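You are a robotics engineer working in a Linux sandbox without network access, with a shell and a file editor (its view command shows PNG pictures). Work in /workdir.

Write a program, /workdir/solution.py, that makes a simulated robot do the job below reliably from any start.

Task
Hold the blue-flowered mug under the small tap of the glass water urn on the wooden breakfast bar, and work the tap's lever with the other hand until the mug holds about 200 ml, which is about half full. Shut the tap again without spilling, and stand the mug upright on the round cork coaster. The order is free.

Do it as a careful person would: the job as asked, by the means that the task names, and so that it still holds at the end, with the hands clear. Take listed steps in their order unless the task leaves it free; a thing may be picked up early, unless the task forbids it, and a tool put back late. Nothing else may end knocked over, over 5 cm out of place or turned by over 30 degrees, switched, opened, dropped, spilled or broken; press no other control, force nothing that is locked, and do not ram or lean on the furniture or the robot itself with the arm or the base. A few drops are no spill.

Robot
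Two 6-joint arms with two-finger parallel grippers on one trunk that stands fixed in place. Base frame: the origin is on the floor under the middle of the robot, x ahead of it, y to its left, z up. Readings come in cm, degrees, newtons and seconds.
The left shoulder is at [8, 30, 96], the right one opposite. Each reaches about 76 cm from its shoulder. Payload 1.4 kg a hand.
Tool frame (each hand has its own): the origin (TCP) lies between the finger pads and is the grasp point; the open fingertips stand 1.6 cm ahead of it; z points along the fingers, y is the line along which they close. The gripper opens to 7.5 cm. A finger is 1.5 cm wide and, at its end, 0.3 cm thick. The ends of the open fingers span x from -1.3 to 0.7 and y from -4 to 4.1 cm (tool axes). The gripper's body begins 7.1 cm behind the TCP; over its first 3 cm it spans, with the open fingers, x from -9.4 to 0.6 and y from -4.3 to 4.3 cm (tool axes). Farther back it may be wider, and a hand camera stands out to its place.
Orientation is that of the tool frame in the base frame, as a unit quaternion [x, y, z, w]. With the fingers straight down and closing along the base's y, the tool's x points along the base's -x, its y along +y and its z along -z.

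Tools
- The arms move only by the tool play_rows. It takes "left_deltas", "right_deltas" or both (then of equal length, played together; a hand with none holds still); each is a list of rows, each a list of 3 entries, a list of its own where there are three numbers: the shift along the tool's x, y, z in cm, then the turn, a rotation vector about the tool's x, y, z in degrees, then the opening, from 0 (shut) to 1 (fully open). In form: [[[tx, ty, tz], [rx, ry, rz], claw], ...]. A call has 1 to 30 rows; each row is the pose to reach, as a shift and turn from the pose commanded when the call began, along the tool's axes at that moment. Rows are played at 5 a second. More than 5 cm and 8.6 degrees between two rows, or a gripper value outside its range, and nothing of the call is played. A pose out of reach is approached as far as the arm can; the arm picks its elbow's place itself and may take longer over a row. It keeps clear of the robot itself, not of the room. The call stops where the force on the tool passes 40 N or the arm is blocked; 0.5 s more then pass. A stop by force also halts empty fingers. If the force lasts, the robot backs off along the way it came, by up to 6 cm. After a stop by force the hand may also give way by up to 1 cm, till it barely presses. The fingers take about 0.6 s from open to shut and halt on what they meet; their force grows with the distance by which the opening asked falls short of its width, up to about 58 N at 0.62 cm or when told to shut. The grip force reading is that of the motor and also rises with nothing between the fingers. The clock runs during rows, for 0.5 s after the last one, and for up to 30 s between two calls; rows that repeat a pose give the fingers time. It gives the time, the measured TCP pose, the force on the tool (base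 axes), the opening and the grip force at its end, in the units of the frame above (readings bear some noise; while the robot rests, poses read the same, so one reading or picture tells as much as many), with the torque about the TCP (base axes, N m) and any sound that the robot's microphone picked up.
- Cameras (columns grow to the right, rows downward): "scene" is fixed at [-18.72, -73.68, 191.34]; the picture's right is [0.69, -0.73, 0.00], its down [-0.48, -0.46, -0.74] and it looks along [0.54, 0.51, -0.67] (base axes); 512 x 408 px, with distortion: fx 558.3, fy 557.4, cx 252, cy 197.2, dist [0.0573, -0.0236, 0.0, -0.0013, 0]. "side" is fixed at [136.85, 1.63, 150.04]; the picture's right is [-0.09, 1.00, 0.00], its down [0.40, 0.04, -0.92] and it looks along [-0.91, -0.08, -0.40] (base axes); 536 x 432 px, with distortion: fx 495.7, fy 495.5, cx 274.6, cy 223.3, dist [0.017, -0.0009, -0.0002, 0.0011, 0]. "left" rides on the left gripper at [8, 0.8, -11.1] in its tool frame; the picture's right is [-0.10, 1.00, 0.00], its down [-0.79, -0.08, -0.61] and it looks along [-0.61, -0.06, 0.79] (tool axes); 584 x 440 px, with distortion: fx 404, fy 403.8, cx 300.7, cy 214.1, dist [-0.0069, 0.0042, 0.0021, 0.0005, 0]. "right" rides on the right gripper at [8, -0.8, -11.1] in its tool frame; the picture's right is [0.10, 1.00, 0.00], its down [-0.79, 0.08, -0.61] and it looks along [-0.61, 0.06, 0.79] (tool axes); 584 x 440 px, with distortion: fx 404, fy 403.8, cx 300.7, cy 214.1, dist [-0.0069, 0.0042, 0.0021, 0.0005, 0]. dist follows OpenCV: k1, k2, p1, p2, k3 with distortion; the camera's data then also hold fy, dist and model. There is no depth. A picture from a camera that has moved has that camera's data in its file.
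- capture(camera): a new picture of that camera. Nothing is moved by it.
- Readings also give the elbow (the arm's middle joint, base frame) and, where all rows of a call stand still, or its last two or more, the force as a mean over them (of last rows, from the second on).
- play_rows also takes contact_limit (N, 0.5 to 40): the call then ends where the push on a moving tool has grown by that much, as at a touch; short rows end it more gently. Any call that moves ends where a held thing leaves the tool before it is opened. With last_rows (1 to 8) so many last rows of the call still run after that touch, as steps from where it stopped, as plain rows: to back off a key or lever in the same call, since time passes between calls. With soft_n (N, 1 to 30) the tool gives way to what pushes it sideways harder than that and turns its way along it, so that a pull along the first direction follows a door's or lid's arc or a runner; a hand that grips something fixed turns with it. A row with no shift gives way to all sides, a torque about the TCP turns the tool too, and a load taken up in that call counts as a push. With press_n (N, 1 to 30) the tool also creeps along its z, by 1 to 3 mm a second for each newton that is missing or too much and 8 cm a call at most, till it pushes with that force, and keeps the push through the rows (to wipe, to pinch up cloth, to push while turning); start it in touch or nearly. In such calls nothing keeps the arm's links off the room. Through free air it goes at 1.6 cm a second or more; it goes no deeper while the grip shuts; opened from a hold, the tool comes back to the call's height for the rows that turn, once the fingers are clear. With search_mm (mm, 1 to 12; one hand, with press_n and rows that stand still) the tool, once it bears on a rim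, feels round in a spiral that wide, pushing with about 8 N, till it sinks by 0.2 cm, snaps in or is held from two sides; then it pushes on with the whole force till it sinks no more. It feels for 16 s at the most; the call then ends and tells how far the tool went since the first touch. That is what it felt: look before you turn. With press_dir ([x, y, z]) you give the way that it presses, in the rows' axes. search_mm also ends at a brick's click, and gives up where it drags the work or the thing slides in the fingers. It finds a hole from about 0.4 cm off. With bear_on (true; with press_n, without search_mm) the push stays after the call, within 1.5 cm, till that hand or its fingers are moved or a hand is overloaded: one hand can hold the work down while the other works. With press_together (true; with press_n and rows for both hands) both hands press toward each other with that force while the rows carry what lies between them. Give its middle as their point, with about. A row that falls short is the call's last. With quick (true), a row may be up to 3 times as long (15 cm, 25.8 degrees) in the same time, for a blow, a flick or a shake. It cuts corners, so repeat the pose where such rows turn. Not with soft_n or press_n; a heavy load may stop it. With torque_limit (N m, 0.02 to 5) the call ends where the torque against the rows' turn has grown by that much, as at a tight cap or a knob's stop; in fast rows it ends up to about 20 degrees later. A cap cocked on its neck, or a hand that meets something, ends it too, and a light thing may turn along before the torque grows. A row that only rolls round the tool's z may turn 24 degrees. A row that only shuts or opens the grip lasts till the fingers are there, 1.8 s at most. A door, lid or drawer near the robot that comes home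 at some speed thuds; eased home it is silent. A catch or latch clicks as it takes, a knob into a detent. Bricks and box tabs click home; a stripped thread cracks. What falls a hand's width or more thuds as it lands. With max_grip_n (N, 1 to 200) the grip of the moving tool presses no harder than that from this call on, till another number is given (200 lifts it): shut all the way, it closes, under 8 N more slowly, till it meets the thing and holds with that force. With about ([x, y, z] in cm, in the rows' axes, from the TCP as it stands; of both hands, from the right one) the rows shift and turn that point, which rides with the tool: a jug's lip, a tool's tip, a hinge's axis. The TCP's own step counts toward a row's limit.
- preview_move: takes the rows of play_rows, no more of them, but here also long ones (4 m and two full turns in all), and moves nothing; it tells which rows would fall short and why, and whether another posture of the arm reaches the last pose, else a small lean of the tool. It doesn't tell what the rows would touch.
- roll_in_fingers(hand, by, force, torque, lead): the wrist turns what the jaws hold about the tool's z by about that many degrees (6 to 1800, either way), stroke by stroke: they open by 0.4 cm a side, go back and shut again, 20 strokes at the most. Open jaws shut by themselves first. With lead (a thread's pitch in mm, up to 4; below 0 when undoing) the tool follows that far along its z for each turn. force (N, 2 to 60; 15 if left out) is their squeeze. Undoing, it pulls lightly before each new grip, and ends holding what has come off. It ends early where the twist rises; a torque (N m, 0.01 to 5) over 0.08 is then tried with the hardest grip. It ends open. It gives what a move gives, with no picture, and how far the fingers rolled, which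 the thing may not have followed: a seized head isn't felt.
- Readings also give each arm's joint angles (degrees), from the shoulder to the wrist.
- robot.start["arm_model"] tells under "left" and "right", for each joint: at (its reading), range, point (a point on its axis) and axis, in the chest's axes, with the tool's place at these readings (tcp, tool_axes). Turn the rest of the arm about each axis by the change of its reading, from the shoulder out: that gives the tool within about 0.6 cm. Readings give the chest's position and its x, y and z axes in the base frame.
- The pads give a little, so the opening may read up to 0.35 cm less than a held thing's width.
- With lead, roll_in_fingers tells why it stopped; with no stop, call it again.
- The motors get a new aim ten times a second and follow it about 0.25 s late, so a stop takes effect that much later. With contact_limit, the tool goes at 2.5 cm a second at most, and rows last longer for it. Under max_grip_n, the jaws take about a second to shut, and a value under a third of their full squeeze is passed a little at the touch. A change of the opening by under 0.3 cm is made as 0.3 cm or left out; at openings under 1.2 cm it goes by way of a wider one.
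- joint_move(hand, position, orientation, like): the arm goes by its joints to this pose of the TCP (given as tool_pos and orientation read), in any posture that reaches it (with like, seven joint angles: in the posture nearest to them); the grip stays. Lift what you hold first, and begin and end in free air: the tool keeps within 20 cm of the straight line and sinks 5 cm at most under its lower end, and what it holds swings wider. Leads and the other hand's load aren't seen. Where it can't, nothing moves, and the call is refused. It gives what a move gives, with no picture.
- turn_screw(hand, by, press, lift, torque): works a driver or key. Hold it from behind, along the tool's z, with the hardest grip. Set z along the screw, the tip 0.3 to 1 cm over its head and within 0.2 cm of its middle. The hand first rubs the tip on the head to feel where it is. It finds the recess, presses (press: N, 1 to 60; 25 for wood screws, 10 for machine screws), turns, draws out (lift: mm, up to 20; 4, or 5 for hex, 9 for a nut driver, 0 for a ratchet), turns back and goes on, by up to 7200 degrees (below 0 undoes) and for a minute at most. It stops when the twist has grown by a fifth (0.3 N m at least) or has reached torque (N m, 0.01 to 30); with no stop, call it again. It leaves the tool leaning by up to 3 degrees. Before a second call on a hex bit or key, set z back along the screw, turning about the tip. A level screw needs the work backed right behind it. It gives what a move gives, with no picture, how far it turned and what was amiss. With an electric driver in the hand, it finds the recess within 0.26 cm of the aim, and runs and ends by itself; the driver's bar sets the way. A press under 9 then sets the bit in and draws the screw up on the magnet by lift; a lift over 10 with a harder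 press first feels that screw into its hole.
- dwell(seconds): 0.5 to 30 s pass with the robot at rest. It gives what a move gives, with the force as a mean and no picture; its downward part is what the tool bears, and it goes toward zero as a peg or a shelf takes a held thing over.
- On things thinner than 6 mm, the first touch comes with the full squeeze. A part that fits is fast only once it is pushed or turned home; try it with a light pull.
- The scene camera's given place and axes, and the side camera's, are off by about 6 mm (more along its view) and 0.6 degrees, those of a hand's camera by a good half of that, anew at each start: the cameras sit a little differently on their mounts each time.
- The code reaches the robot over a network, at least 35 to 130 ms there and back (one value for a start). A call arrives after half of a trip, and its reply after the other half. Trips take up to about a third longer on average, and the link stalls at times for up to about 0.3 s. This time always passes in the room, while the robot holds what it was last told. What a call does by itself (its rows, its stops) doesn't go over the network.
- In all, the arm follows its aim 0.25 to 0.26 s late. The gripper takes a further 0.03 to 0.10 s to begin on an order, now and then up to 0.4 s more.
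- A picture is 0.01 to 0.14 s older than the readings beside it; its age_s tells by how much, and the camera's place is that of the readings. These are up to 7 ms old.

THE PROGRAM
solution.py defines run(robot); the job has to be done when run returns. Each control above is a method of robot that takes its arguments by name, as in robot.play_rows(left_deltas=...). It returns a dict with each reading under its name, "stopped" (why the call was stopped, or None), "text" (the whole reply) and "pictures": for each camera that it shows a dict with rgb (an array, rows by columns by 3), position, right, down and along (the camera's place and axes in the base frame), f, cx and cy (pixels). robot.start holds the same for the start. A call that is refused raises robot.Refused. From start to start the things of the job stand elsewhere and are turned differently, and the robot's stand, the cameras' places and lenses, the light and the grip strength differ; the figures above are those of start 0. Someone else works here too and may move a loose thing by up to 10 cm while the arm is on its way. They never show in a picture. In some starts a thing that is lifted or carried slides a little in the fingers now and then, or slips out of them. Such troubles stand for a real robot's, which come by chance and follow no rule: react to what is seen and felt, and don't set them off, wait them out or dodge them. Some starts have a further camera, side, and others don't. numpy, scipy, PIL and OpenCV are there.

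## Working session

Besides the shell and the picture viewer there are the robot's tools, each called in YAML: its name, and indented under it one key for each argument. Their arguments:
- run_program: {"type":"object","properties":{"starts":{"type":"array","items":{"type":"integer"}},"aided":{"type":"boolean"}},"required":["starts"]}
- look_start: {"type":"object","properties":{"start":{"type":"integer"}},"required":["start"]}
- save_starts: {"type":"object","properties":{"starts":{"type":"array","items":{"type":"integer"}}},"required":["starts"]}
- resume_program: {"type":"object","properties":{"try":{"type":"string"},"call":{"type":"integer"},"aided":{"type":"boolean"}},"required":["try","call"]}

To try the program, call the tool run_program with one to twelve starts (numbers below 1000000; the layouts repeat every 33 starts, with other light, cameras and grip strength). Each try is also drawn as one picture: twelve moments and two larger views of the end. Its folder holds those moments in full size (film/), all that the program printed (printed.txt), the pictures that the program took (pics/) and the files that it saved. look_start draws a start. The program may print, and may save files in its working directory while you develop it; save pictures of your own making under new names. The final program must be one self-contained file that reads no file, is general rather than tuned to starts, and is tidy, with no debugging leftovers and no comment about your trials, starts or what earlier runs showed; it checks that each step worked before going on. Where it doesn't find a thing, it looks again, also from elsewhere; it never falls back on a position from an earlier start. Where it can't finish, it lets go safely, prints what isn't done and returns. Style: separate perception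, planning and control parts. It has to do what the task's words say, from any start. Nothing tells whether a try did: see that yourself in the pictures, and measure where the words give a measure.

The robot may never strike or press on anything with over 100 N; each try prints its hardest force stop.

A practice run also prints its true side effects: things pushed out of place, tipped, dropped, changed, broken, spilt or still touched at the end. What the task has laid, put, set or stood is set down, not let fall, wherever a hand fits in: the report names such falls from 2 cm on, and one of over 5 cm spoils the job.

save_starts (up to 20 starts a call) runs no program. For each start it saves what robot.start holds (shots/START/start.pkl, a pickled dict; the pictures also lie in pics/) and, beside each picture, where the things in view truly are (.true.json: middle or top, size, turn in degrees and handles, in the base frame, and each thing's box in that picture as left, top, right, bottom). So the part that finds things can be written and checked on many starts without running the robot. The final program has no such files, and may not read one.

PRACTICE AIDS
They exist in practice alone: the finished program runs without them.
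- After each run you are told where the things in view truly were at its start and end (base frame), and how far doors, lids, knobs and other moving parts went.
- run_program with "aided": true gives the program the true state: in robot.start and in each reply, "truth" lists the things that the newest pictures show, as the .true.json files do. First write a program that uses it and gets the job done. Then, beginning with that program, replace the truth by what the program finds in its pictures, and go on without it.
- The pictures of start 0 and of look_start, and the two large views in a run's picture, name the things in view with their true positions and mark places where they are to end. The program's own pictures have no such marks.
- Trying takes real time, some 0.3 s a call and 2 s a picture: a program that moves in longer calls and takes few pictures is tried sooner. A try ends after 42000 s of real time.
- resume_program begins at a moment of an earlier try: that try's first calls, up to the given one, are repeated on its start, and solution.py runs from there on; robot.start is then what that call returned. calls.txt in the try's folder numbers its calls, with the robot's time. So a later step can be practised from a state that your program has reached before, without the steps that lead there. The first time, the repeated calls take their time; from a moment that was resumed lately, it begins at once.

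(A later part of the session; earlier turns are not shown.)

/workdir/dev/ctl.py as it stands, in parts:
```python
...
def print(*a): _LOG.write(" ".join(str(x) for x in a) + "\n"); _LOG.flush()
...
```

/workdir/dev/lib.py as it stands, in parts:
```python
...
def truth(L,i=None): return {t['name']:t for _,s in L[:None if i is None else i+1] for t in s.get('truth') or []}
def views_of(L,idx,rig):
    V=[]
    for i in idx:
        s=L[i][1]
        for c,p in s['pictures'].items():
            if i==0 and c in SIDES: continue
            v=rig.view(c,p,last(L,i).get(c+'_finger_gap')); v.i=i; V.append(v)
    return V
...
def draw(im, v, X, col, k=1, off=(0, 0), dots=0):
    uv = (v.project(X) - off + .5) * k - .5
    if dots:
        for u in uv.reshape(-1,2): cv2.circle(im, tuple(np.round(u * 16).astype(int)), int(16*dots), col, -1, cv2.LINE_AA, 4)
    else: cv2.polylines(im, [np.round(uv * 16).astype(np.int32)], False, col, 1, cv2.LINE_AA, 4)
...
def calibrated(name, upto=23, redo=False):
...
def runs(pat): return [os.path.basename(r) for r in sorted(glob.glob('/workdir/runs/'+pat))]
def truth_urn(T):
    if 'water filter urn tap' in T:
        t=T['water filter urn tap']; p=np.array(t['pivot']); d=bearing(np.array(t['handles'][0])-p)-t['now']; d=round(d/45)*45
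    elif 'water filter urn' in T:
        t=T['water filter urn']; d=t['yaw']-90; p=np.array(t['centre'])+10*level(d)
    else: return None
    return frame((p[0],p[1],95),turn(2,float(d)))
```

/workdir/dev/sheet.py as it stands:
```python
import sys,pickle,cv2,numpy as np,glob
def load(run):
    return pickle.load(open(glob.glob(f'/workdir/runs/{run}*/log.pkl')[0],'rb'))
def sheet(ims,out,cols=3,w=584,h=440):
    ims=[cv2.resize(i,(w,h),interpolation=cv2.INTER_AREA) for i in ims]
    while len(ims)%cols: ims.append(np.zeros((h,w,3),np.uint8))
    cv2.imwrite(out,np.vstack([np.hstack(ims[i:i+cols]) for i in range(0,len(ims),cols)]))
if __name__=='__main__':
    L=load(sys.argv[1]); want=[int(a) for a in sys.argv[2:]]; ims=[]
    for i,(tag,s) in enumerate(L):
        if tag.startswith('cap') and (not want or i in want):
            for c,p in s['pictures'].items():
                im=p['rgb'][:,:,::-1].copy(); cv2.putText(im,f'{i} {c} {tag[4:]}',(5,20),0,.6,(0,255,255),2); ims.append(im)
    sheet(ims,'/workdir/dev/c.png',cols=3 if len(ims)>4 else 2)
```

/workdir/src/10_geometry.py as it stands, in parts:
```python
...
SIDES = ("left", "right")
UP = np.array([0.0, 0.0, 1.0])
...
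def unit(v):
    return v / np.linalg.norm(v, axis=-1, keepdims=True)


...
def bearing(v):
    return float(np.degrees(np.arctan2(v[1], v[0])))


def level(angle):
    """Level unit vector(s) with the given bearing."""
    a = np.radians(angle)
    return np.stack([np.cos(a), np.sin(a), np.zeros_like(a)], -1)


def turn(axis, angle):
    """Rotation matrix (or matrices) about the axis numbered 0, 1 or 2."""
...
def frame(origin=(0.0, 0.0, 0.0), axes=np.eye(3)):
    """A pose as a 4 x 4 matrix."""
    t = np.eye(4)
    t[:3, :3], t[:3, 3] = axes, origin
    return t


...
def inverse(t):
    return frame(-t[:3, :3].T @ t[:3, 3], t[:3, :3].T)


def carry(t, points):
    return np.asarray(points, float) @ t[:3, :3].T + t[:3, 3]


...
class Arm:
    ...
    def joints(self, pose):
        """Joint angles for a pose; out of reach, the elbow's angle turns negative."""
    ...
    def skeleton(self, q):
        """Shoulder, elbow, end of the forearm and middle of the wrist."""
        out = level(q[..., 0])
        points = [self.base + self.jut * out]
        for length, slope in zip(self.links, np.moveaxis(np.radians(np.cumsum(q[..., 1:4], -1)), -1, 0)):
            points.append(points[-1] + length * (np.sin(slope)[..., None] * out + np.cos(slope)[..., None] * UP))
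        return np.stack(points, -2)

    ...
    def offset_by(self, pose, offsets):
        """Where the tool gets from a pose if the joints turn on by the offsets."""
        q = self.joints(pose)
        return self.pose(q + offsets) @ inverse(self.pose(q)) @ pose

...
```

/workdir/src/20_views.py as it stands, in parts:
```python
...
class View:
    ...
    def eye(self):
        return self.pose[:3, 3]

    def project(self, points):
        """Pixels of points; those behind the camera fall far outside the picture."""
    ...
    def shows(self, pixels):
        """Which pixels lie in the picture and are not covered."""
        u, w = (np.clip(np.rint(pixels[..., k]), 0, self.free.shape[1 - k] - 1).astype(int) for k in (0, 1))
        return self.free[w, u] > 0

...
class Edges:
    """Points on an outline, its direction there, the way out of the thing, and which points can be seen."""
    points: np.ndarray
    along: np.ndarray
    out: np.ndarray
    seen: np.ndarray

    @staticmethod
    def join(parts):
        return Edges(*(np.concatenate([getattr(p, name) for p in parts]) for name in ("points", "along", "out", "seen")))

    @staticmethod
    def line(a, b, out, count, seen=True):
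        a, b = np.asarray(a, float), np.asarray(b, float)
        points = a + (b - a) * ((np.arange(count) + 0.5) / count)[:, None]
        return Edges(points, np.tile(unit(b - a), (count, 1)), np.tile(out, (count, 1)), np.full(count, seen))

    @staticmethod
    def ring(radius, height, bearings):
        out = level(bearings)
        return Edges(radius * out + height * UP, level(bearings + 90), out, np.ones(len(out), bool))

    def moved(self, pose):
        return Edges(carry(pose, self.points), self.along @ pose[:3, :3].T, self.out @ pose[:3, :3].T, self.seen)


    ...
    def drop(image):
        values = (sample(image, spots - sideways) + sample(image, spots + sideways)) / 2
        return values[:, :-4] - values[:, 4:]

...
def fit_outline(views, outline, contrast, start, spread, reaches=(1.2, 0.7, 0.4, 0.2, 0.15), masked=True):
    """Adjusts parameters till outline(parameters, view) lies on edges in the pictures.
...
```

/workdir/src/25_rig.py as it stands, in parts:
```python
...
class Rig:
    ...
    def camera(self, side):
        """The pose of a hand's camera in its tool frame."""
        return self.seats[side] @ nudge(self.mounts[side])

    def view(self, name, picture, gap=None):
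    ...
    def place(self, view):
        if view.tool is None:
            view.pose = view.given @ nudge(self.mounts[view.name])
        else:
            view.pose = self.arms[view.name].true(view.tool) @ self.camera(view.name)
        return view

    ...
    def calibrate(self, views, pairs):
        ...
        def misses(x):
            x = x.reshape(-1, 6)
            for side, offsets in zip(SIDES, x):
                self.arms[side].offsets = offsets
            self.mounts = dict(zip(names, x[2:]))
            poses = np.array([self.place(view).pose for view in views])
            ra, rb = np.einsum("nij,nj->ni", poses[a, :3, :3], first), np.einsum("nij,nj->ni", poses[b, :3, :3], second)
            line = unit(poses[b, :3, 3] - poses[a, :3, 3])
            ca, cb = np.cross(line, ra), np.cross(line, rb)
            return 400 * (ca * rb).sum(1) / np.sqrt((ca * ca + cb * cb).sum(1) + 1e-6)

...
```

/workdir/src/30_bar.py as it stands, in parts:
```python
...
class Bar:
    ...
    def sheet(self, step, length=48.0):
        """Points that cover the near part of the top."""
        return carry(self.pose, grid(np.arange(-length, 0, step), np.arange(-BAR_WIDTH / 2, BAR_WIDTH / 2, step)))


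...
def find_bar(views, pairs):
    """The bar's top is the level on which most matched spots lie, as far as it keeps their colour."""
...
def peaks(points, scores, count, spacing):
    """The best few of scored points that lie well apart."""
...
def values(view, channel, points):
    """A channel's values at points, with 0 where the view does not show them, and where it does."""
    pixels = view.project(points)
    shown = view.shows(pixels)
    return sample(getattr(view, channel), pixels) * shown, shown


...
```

View /workdir/dev/c.png

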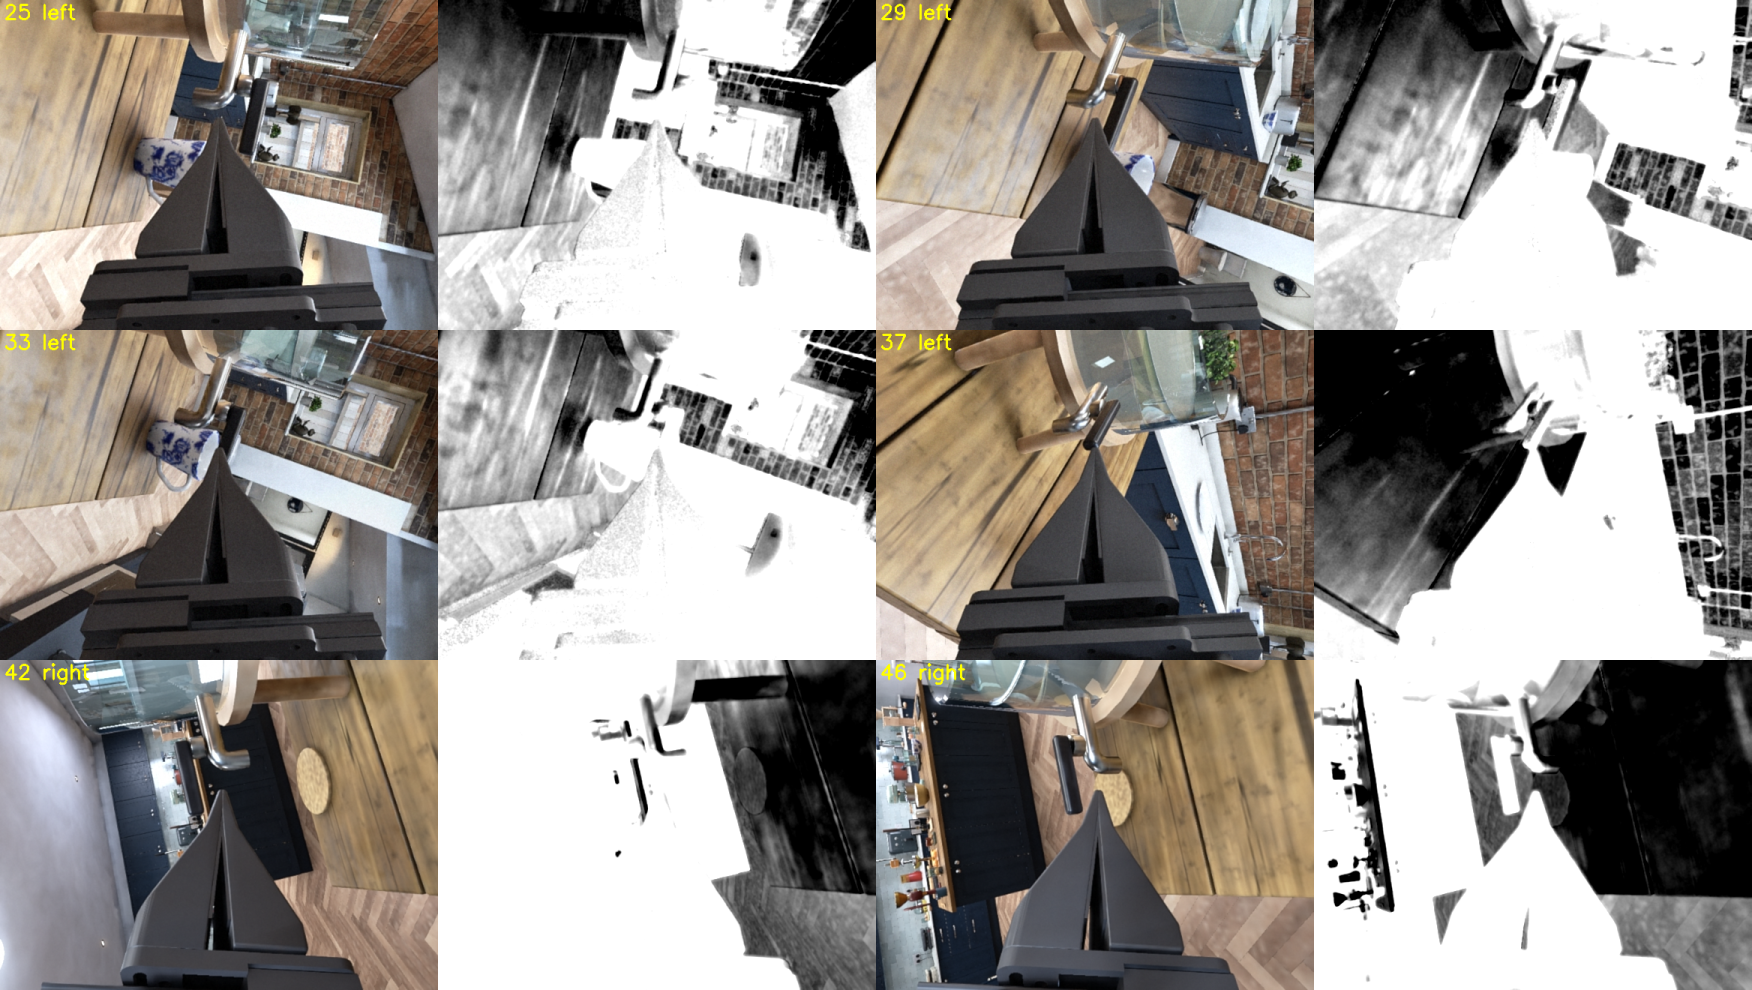

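```bash
cd /workdir; python3 - <<'E'
s=open('/workdir/src/20_views.py').read()
s=s.replace('''    def moved(self, pose):''','''    @staticmethod
    def rod(a, b, radius, eye, count):
        """Both flanks of a round rod, as seen from the eye."""
        a, b = np.asarray(a, float), np.asarray(b, float)
        across = unit(np.cross(b - a, eye - a))
        return Edges.join([Edges.line(a + radius * out, b + radius * out, out, count) for out in (across, -across)])

    def moved(self, pose):''')
open('/workdir/src/20_views.py','w').write(s)
E
cat > dev/t25.py <<'E'
exec(open('/workdir/dev/lib.py').read())
L,rig,V=calibrated('007_start36'); idx=[i for i in range(23,len(L)) if L[i][1]['pictures'] and list(L[i][1]['pictures'])[0] in SIDES]
W=views_of(L,idx,rig); U=truth_urn(truth(L)); W=[v for v in W if v.i<66]
W+=[v for v in V if v.name in SIDES and v.shows(v.project(carry(U,(-8,0,12)))) and v.shows(v.project(carry(U,(0,0,16))))]
names='cx R z0 z1 lx ly lr tip lz lr2 pz pr sx sz gR'.split(); x0=np.array([-12.45,10.3,12.7,14.3,5.25,5.3,1.1,4.95,18.4,.48,16,.62,1.6,13.6,9]); N=len(x0)
def model(p,eye):
    cx,R,z0,z1,lx,ly,lr,tip,lz,lr2,pz,pr,sx,sz,gR=p; c=np.array([cx,0,0]); b=bearing(eye-c); a=b+np.linspace(-60,60,30)
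    top=Edges.ring(R,z1,a); bot=Edges.ring(R,z0,a); top.out=top.out*0+UP; bot.out=bot.out*0-UP
    parts=[top.moved(frame(c)),bot.moved(frame(c))]
    for sx_,sy in itertools.product((-1,1),(-1,1)):
        f=c+(sx_*lx,sy*ly,0); e=Edges.rod(f+.5*UP,f+z0*UP,lr,eye,10)
        hit=e.points+(eye-e.points)*((z0-e.points[:,2:])/(eye[2]-e.points[:,2:])); e.seen=np.hypot(*(hit-c)[:,:2].T)>R+.3; parts.append(e)
    parts.append(Edges.rod((-.3,0,lz),(tip-.3,0,lz),lr2,eye,14)); 
    parts.append(Edges.rod((-3.2,0,pz),(-.9,0,pz),pr,eye,6)); parts.append(Edges.rod((sx,0,sz+.2),(sx,0,pz-1.1),pr,eye,4))
    t=unit(np.cross((1,0,0),eye-(tip,0,lz))); parts.append(Edges.line((tip,0,lz)-.3*t,(tip,0,lz)+.3*t,(1,0,0),4))
    t=unit(np.cross(UP,eye-(sx,0,sz))); n=np.cross(t,UP)*pr; parts.append(Edges.line((sx,0,sz)+n-.3*t,(sx,0,sz)+n+.3*t,-UP,3))
    parts.append(Edges.rod(c+16*UP,c+24*UP,gR/np.sqrt(1-(gR/np.hypot(*(eye-c)[:2]))**2),eye,8))
    return Edges.join(parts)
for k,v in enumerate(W): v.k=k
def outline(x,v):
    P=U@frame(x[N+3*v.k:N+3+3*v.k]); return model(x[:N],carry(inverse(P),v.eye)).moved(P)
x=np.r_[x0,np.tile([0,0,-.3],len(W))]; sp=np.r_[.5,.5,.3,.3,.5,.5,.2,.05,.02,.1,.2,.1,.2,.2,.5,[.8]*3*len(W)]
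con=lambda d:np.hypot(d('light'),d('cool'))/.3
for k,v in enumerate(W):
    y,sh,n=fit_outline([v],lambda y,v:model(x0,carry(inverse(U@frame(y)),v.eye)).moved(U@frame(y)),con,(0,0,-.3),(.8,.8,.6),(1.2,.8,.5,.3)); x[N+3*k:N+3+3*k]=y
x,sh,n=fit_outline(W,outline,con,x,sp,(.6,.4,.3,.2,.15,.1))
print(dict(zip(names,x[:N].round(2).tolist())),sh,n); print(x[N:].reshape(-1,3).T); ims=[]
for v in W[::2][:8]:
    P=carry(U,(-4,0,13)); c=v.project(P); h=int(v.lens[0,0]*14/np.linalg.norm(P-v.eye)); off=c-h; k=440/(2*h)
    im=cv2.warpAffine(v.rgb[:,:,::-1],np.array([[k,0,(-off[0]+.5)*k-.5],[0,k,(-off[1]+.5)*k-.5]]),(440,440),flags=cv2.INTER_CUBIC)
    e=outline(x,v); draw(im,v,e.points[e.seen],(0,0,255),k,off,1.2); ims.append(im)
sheet(ims,'/workdir/dev/c.png',cols=4,w=440,h=440)
E
python3 dev/t25.py
```

```text
{'cx': -12.32, 'R': 9.82, 'z0': 12.59, 'z1': 14.08, 'lx': 5.64, 'ly': 5.67, 'lr': 1.05, 'tip': 4.96, 'lz': 18.4, 'lr2': 0.45, 'pz': 16.07, 'pr': 0.66, 'sx': 1.48, 'sz': 13.9, 'gR': 8.73} 0.6676263809204102 2732
[[ 0.23  0.02  0.18  0.18  0.06 -0.19 -0.2   0.07  0.26 -0.95  0.56  0.22 -0.29  0.32  0.47 -0.35  0.33 -0.    0.44 -0.2 ]
 [-0.52 -0.25 -0.25  0.49 -0.74 -1.07 -0.44 -0.68  0.47 -0.75  0.08 -0.66 -0.73 -1.27 -1.2  -0.43 -1.14 -0.3  -1.36 -0.66]
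 [-0.52 -0.8  -0.67 -0.42 -0.78 -1.14 -0.87 -0.82 -0.24 -1.03 -0.69 -0.67 -1.06 -0.38 -0.7  -0.99 -0.55 -0.73 -0.54 -0.1 ]]
```

View /workdir/dev/c.png

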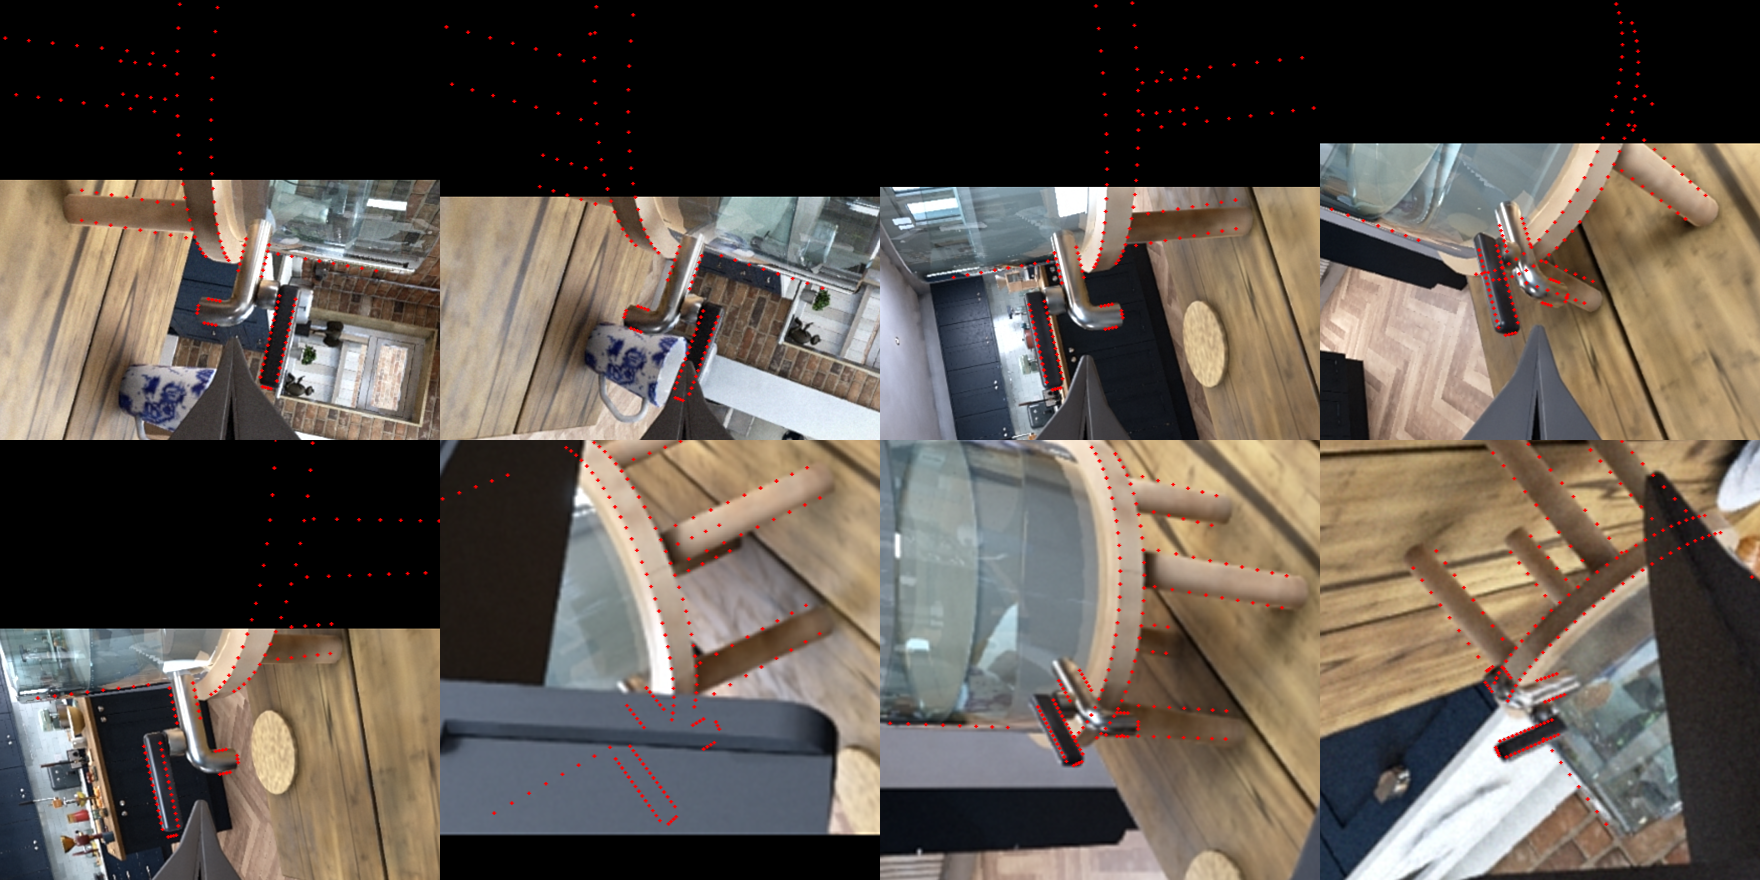

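```bash
cd /workdir; cat > src/40_urn.py <<'E'


# =====================================================================
# Perception: the urn and its tap
# =====================================================================

# The urn's frame has its origin on the bar under the lever's pivot and x along the shut lever.
URN_AXIS = np.array([-12.3, 0.0, 0.0])
STAND_RADIUS, STAND_UNDER, STAND_TOP = 9.85, 12.35, 13.85
LEGS = URN_AXIS + 8.0 * level(np.arange(45, 360, 90))
GLASS_RADIUS, GLASS_TOP = 8.75, 25.0
PIPE_HEIGHT, PIPE_RADIUS = 15.8, 0.66
SPOUT = np.array([1.5, 0.0, 13.6])
LEVER_HEIGHT, LEVER_LENGTH, LEVER_RADIUS = 18.15, 4.96, 0.47


def stand_outline(eye):
    facing = bearing(eye - URN_AXIS) + np.linspace(-60, 60, 20)
    parts = [Edges.ring(STAND_RADIUS, z, facing).moved(frame(URN_AXIS)) for z in (STAND_UNDER, STAND_TOP)]
    for leg in LEGS:
        edges = Edges.rod(leg + 0.5 * UP, leg + STAND_UNDER * UP, 1.05, eye, 8)
        sight = edges.points + (eye - edges.points) * (STAND_UNDER - edges.points[:, 2:]) / (eye[2] - edges.points[:, 2:])
        parts.append(replace(edges, seen=np.hypot(*(sight - URN_AXIS)[:, :2].T) > STAND_RADIUS + 0.3))
    return Edges.join(parts)


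def tap_outline(eye, angle):
    lever = level(angle)
    tip = LEVER_LENGTH * lever + LEVER_HEIGHT * UP
    end = 0.3 * unit(np.cross(lever, eye - tip))
    parts = [Edges.rod(tip - 5.2 * lever, tip - 0.3 * lever, LEVER_RADIUS, eye, 16), Edges.line(tip - end, tip + end, lever, 4),
             Edges.rod((-3.2, 0, PIPE_HEIGHT), (-0.9, 0, PIPE_HEIGHT), PIPE_RADIUS, eye, 6),
             Edges.rod(SPOUT + 0.2 * UP, SPOUT + 1.1 * UP, PIPE_RADIUS, eye, 4)]
    return Edges.join(parts)


def any_edge(drop):
    return np.hypot(drop("light"), drop("cool")) / 0.3


def fit_urn(views, pose, spread, reaches=(1.2, 0.8, 0.5, 0.3, 0.2), angle=0.0):
    """Fits the urn near a pose, within a spread of (turn, level shift, height)."""
    def placed(x):
        return pose @ frame(URN_AXIS) @ frame(x[1:], turn(2, x[0])) @ frame(-URN_AXIS)

    def outline(x, view):
        eye = carry(inverse(placed(x)), view.eye)
        return Edges.join([stand_outline(eye), tap_outline(eye, angle)]).moved(placed(x))

    x, share, seen = fit_outline(views, outline, any_edge, np.zeros(4), np.array(spread)[[0, 1, 1, 2]], reaches)
    return placed(x), share, seen


def urn_scores(view, places):
    """How much a view looks like the urn, clear water over a wooden stand, with its axis at each of the places."""
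    toward = unit((view.eye - places) * (1, 1, 0))[..., None, :]
    angles = np.radians(np.linspace(-65, 65, 7))[:, None]
    out = np.cos(angles) * toward + np.sin(angles) * np.cross(toward, UP)
    score = 0.0
    for radius, height, sign in ((STAND_RADIUS, 13.1, -2), (GLASS_RADIUS, 16.0, 1), (GLASS_RADIUS, 19.0, 0.5), (GLASS_RADIUS, 22.0, 0.5)):
        china, shown = values(view, "china", places[..., None, :] + radius * out + height * UP)
        score = score + sign * (china - 0.65 * shown).mean(-1)
    return score


def find_urn(views, bar):
    """The urn's pose; the search begins with the tap pointing at the bar's near end."""
    places = bar.sheet(1.0)
    scores = sum(urn_scores(view, places) for view in views)
    fits = [fit_urn(views, frame(place, bar.pose[:3, :3]) @ frame(-URN_AXIS), (4, 1.5, 0.4)) for place in peaks(places, scores, 3, 2.5)]
    pose, share, seen = max(fits, key=lambda fit: fit[1])
    return pose, share, seen, scores.max(), [f[1] for f in fits], peaks(places, scores, 1, 2.5)[0]
E
cat > dev/t26.py <<'E'
exec(open('/workdir/dev/lib.py').read())
for name in runs('00[56]_*'):
    L,rig,V=calibrated(name); T=truth(L); bar=find_bar(V,rig.pairs); t0=time.time(); U=truth_urn(T)
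    u=find_urn(V,bar); D=inverse(U)@u[0]
    print(f"{int(name.split('start')[1])%33:2d}",D[:3,3],f'{bearing(D[:3,0]):5.1f} dz {u[0][2,3]-bar.top:5.2f}',np.array(u[1:4]),np.array(u[4]),(u[5]-carry(u[0],URN_AXIS))[:2],f'{time.time()-t0:.1f}')
E
python3 dev/t26.py
```

```text
 0 [-1.17 -0.61 -0.26]   0.5 dz  0.08 [   0.52 1506.     13.63] [0.52 0.3  0.39] [-0.27 -0.49] 1.2
 1 [ 0.02 -0.   -0.13]   0.5 dz  0.28 [   0.54 1635.     14.11] [0.54 0.38 0.31] [-0.79 -0.12] 1.2
 2 [-0.15  0.25  0.09]   0.7 dz  0.25 [   0.5  1550.     13.81] [0.5  0.29 0.3 ] [ 0.12 -0.13] 1.3
 3 [-0.18 -0.33 -0.41]   0.2 dz -0.19 [   0.6  1683.     10.87] [0.46 0.21 0.6 ] [-1.82 -2.22] 1.2
 4 [ 0.06 -0.09 -0.46]  -0.9 dz  0.10 [   0.59 1511.     12.32] [0.59 0.33 0.27] [-0.77 -0.3 ] 1.3
 5 [-1.02  0.21 -0.42]  -0.0 dz  0.14 [   0.61 1323.     13.13] [0.61 0.31 0.37] [ 0.38 -0.24] 1.2
 6 [ 0.86  0.79 -0.53]   0.4 dz  0.00 [   0.52 1587.     12.23] [0.52 0.31 0.31] [ 0.51 -0.59] 1.3
 7 [ 0.21 -0.05 -0.27]   0.2 dz  0.17 [   0.66 1764.     13.01] [0.66 0.33 0.43] [ 0.41 -0.3 ] 1.2
 8 [-0.39 -0.   -0.05]   0.7 dz  0.07 [   0.59 1508.     15.49] [0.59 0.34 0.25] [-0.19 -0.35] 1.3
 9 [-0.21 -0.34 -0.29]  -0.8 dz  0.42 [   0.61 1666.     14.35] [0.37 0.61 0.26] [ 2.53 -0.25] 1.3
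10 [-0.31 -0.31  0.12]  -0.7 dz  0.48 [   0.61 1482.     14.08] [0.61 0.38 0.4 ] [-0.09 -0.36] 1.3
11 [ 0.9  -0.59 -0.24]   0.7 dz  0.23 [   0.57 1734.     13.85] [0.57 0.49 0.42] [0.76 0.61] 1.2
12 [ 0.01  0.19 -0.14]   0.3 dz -0.32 [   0.58 1486.     13.12] [0.37 0.58 0.32] [-2.49 -1.58] 1.3
13 [0.3  0.06 0.06]  -0.5 dz  0.01 [   0.55 1729.     13.53] [0.55 0.46 0.37] [ 0.84 -0.44] 1.2
14 [-1.01 -0.03 -0.51]   0.8 dz  0.06 [   0.48 1347.     13.14] [0.48 0.36 0.33] [-0.08 -0.18] 1.2
16 [-0.62 -1.44 -0.14]  -2.3 dz  0.25 [   0.37 1314.     12.79] [0.35 0.37 0.31] [-1.27 -1.87] 1.2
17 [-0.74  0.07 -0.42]   0.2 dz  0.10 [   0.62 1620.     14.44] [0.62 0.32 0.32] [-0.6  0. ] 1.2
18 [ 0.12 -0.31 -0.11]   0.5 dz  0.06 [   0.6  1537.     14.79] [0.6  0.47 0.3 ] [ 0.97 -0.01] 1.2
19 [-0.49 -0.32 -0.09]   1.3 dz  0.24 [   0.51 1326.     14.93] [0.51 0.32 0.49] [-1.01 -0.13] 1.2
23 [ 1.34 -0.17  0.12]  -1.4 dz  0.11 [   0.53 1412.     12.19] [0.53 0.34 0.29] [ 0.81 -0.44] 1.2
27 [-0.15 -0.55 -0.36]   1.0 dz -0.22 [   0.49 1496.     14.11] [0.49 0.35 0.29] [ 0.56 -0.31] 1.3
29 [ 0.93 -0.09 -0.39]  -0.4 dz  0.07 [   0.49 1427.     12.77] [0.37 0.49 0.33] [-2.37 -1.28] 1.3
30 [ 1.05 -0.18 -0.1 ]  -1.0 dz -0.05 [   0.46 1508.     10.46] [0.46 0.23 0.35] [0.08 0.28] 1.4
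31 [-0.74 -0.08 -0.34]   1.0 dz  0.04 [   0.63 1685.     15.08] [0.63 0.23 0.4 ] [-0.12  0.36] 1.3
```

```bash
cd /workdir; cat > dev/t27.py <<'E'
exec(open('/workdir/dev/lib.py').read())
def moments(arm,q):
    com=lambda q: carry(arm.pose(q),(-1,0,-11))[2]; sk=lambda q: arm.skeleton(q)[:,2]
    E=lambda q: 1.0*com(q)+0.5*sk(q)[2]+1.0*sk(q)[1]
    return np.array([(E(q+d)-E(q))/np.radians(.01) for d in .01*np.eye(6)])/np.array([1,60,40,12,8,2])
res=[]
for name in runs('00[56]_*')[::2]+['007_start36']:
    L,rig,V=calibrated(name); pairs=rig.pairs; views=V
    names=list(rig.mounts); spread=np.concatenate([rig.JOINT_SPREAD]*2+[rig.HAND_SPREAD if n in SIDES else rig.FIXED_SPREAD for n in names])
    a,b=(np.concatenate([[p[k]]*len(p[2]) for p in pairs]) for k in (0,1)); first,second=(np.vstack([p[k] for p in pairs]) for k in (2,3))
    prev={}
    for v in V:
        if v.tool is not None:
            q=rig.arms[v.name].joints(v.tool); v.m=moments(rig.arms[v.name],q); v.d=np.sign(q-prev.get(v.name,q)); prev[v.name]=q
    x0=np.r_[rig.arms['left'].offsets,rig.arms['right'].offsets,np.concatenate([rig.mounts[n] for n in names])]; n0=len(x0)
    tips={s:inverse(rig.camera(s))[:3,3] for s in SIDES}
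    def misses(x):
        c,d=x[n0:n0+6],x[n0+6:]; x=x[:n0].reshape(-1,6); rig.mounts=dict(zip(names,x[2:])); poses=[]
        for v in views:
            if v.tool is None: poses.append(rig.place(v).pose)
            else: poses.append(rig.arms[v.name].offset_by(v.tool,x[SIDES.index(v.name)]-c*v.m-d*v.d)@rig.camera(v.name))
        poses=np.array(poses)
        ra,rb=np.einsum("nij,nj->ni",poses[a,:3,:3],first),np.einsum("nij,nj->ni",poses[b,:3,:3],second)
        line=unit(poses[b,:3,3]-poses[a,:3,3]); ca,cb=np.cross(line,ra),np.cross(line,rb)
        return 400*(ca*rb).sum(1)/np.sqrt((ca*ca+cb*cb).sum(1)+1e-6)
    out=[]
    for sc,sd in ((1e-3,1e-3),(1,1e-3),(1,.5)):
        sp=np.r_[spread,[sc]*6,[sd]*6]
        def cost(x):
            e=misses(x)/1.5
            return np.concatenate([0.3*np.sign(e)*np.sqrt(np.log1p(e*e)),x/sp,*[(inverse(rig.camera(s))[:3,3]-t)/.03 for s,t in tips.items()]])
        x=least_squares(cost,np.r_[x0,np.zeros(12)],x_scale=sp,max_nfev=15).x; out.append(np.median(np.abs(misses(x))))
    print(name,np.array(out),x[n0:n0+6],x[n0+6:],flush=True); res.append(x[n0:])
print(np.median(res,0))
E
time python3 dev/t27.py
```

```text
005_start33 [0.46 0.43 0.3 ] [-0.    0.01  0.07  0.39  0.88  0.1 ] [-0.03  0.09  0.06 -0.04 -0.19  0.03]
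005_start35 [0.49 0.47 0.32] [-0.   -0.04  0.12  0.03  0.92  0.17] [-0.08 -0.03  0.13  0.   -0.26  0.  ]
005_start37 [0.44 0.36 0.3 ] [-0.    0.69 -0.09  0.21  0.67  0.11] [ 0.05  0.07  0.01 -0.01 -0.06  0.06]
005_start39 [0.51 0.41 0.32] [-0.    0.36 -0.17  0.39  0.77 -0.07] [ 0.15 -0.05  0.04  0.05  0.04  0.18]
005_start41 [0.52 0.5  0.32] [ 0.   -0.01  0.12  0.1   0.8   0.17] [-0.06  0.05 -0.01  0.03 -0.28  0.03]
005_start43 [0.42 0.4  0.3 ] [-0.   -0.42  0.56 -0.02  0.7   0.  ] [ 0.06 -0.08  0.09  0.15 -0.1   0.09]
006_start45 [0.46 0.43 0.32] [-0.    0.19  0.13  0.1   0.68  0.19] [-0.14  0.06  0.01  0.03 -0.35  0.02]
006_start47 [0.45 0.4  0.3 ] [ 0.   -0.2   0.09  0.01  0.68  0.09] [ 0.04 -0.06  0.08  0.07 -0.11  0.06]
006_start50 [0.47 0.43 0.28] [ 0.   -0.29  0.32  0.45  0.94 -0.01] [-0.02 -0.05  0.11 -0.02 -0.19  0.05]
006_start52 [0.4  0.4  0.22] [-0.    0.09 -0.15  0.04  0.58 -0.08] [-0.01  0.01 -0.01  0.05 -0.19  0.12]
006_start60 [0.44 0.43 0.31] [ 0.   -0.21  0.18  0.24  0.61  0.17] [ 0.05 -0.05  0.06  0.03 -0.08 -0.01]
006_start63 [0.5  0.48 0.37] [-0.   -0.03  0.11  0.17  0.87 -0.02] [ 0.06  0.01  0.07 -0.01 -0.08  0.07]Traceback (most recent call last):
  File "/workdir/dev/t27.py", line 32, in <module>
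    x=least_squares(cost,np.r_[x0,np.zeros(12)],x_scale=sp,max_nfev=15).x; out.append(np.median(np.abs(misses(x))))
      ~~~~~~~~~~~~~^^^^^^^^^^^^^^^^^^^^^^^^^^^^^^^^^^^^^^^^^^^^^^^^^^^^
    return func(*args, **kwargs)
    vector_fun = VectorFunction(
        fun_wrapped,
    ...<6 lines>...
        workers=workers
    )
    self._update_fun()
    ~~~~~~~~~~~~~~~~^^
    self.f = self.fun_wrapped(xp_copy(self.x))
             ~~~~~~~~~~~~~~~~^^^^^^^^^^^^^^^^^
    return np.atleast_1d(self.fun(x))
                         ~~~~~~~~^^^
    return self.f(x, *self.args, **self.kwargs)
           ~~~~~~^^^^^^^^^^^^^^^^^^^^^^^^^^^^^^
  File "/workdir/dev/t27.py", line 30, in cost
    e=misses(x)/1.5
      ~~~~~~^^^
  File "/workdir/dev/t27.py", line 23, in misses
    ra,rb=np.einsum("nij,nj->ni",poses[a,:3,:3],first),np.einsum("nij,nj->ni",poses[b,:3,:3],second)
                                 ~~~~~^^^^^^^^^
IndexError: index 16 is out of bounds for axis 0 with size 16

real	0m42.283s
user	1m5.196s
sys	0m0.217s
```

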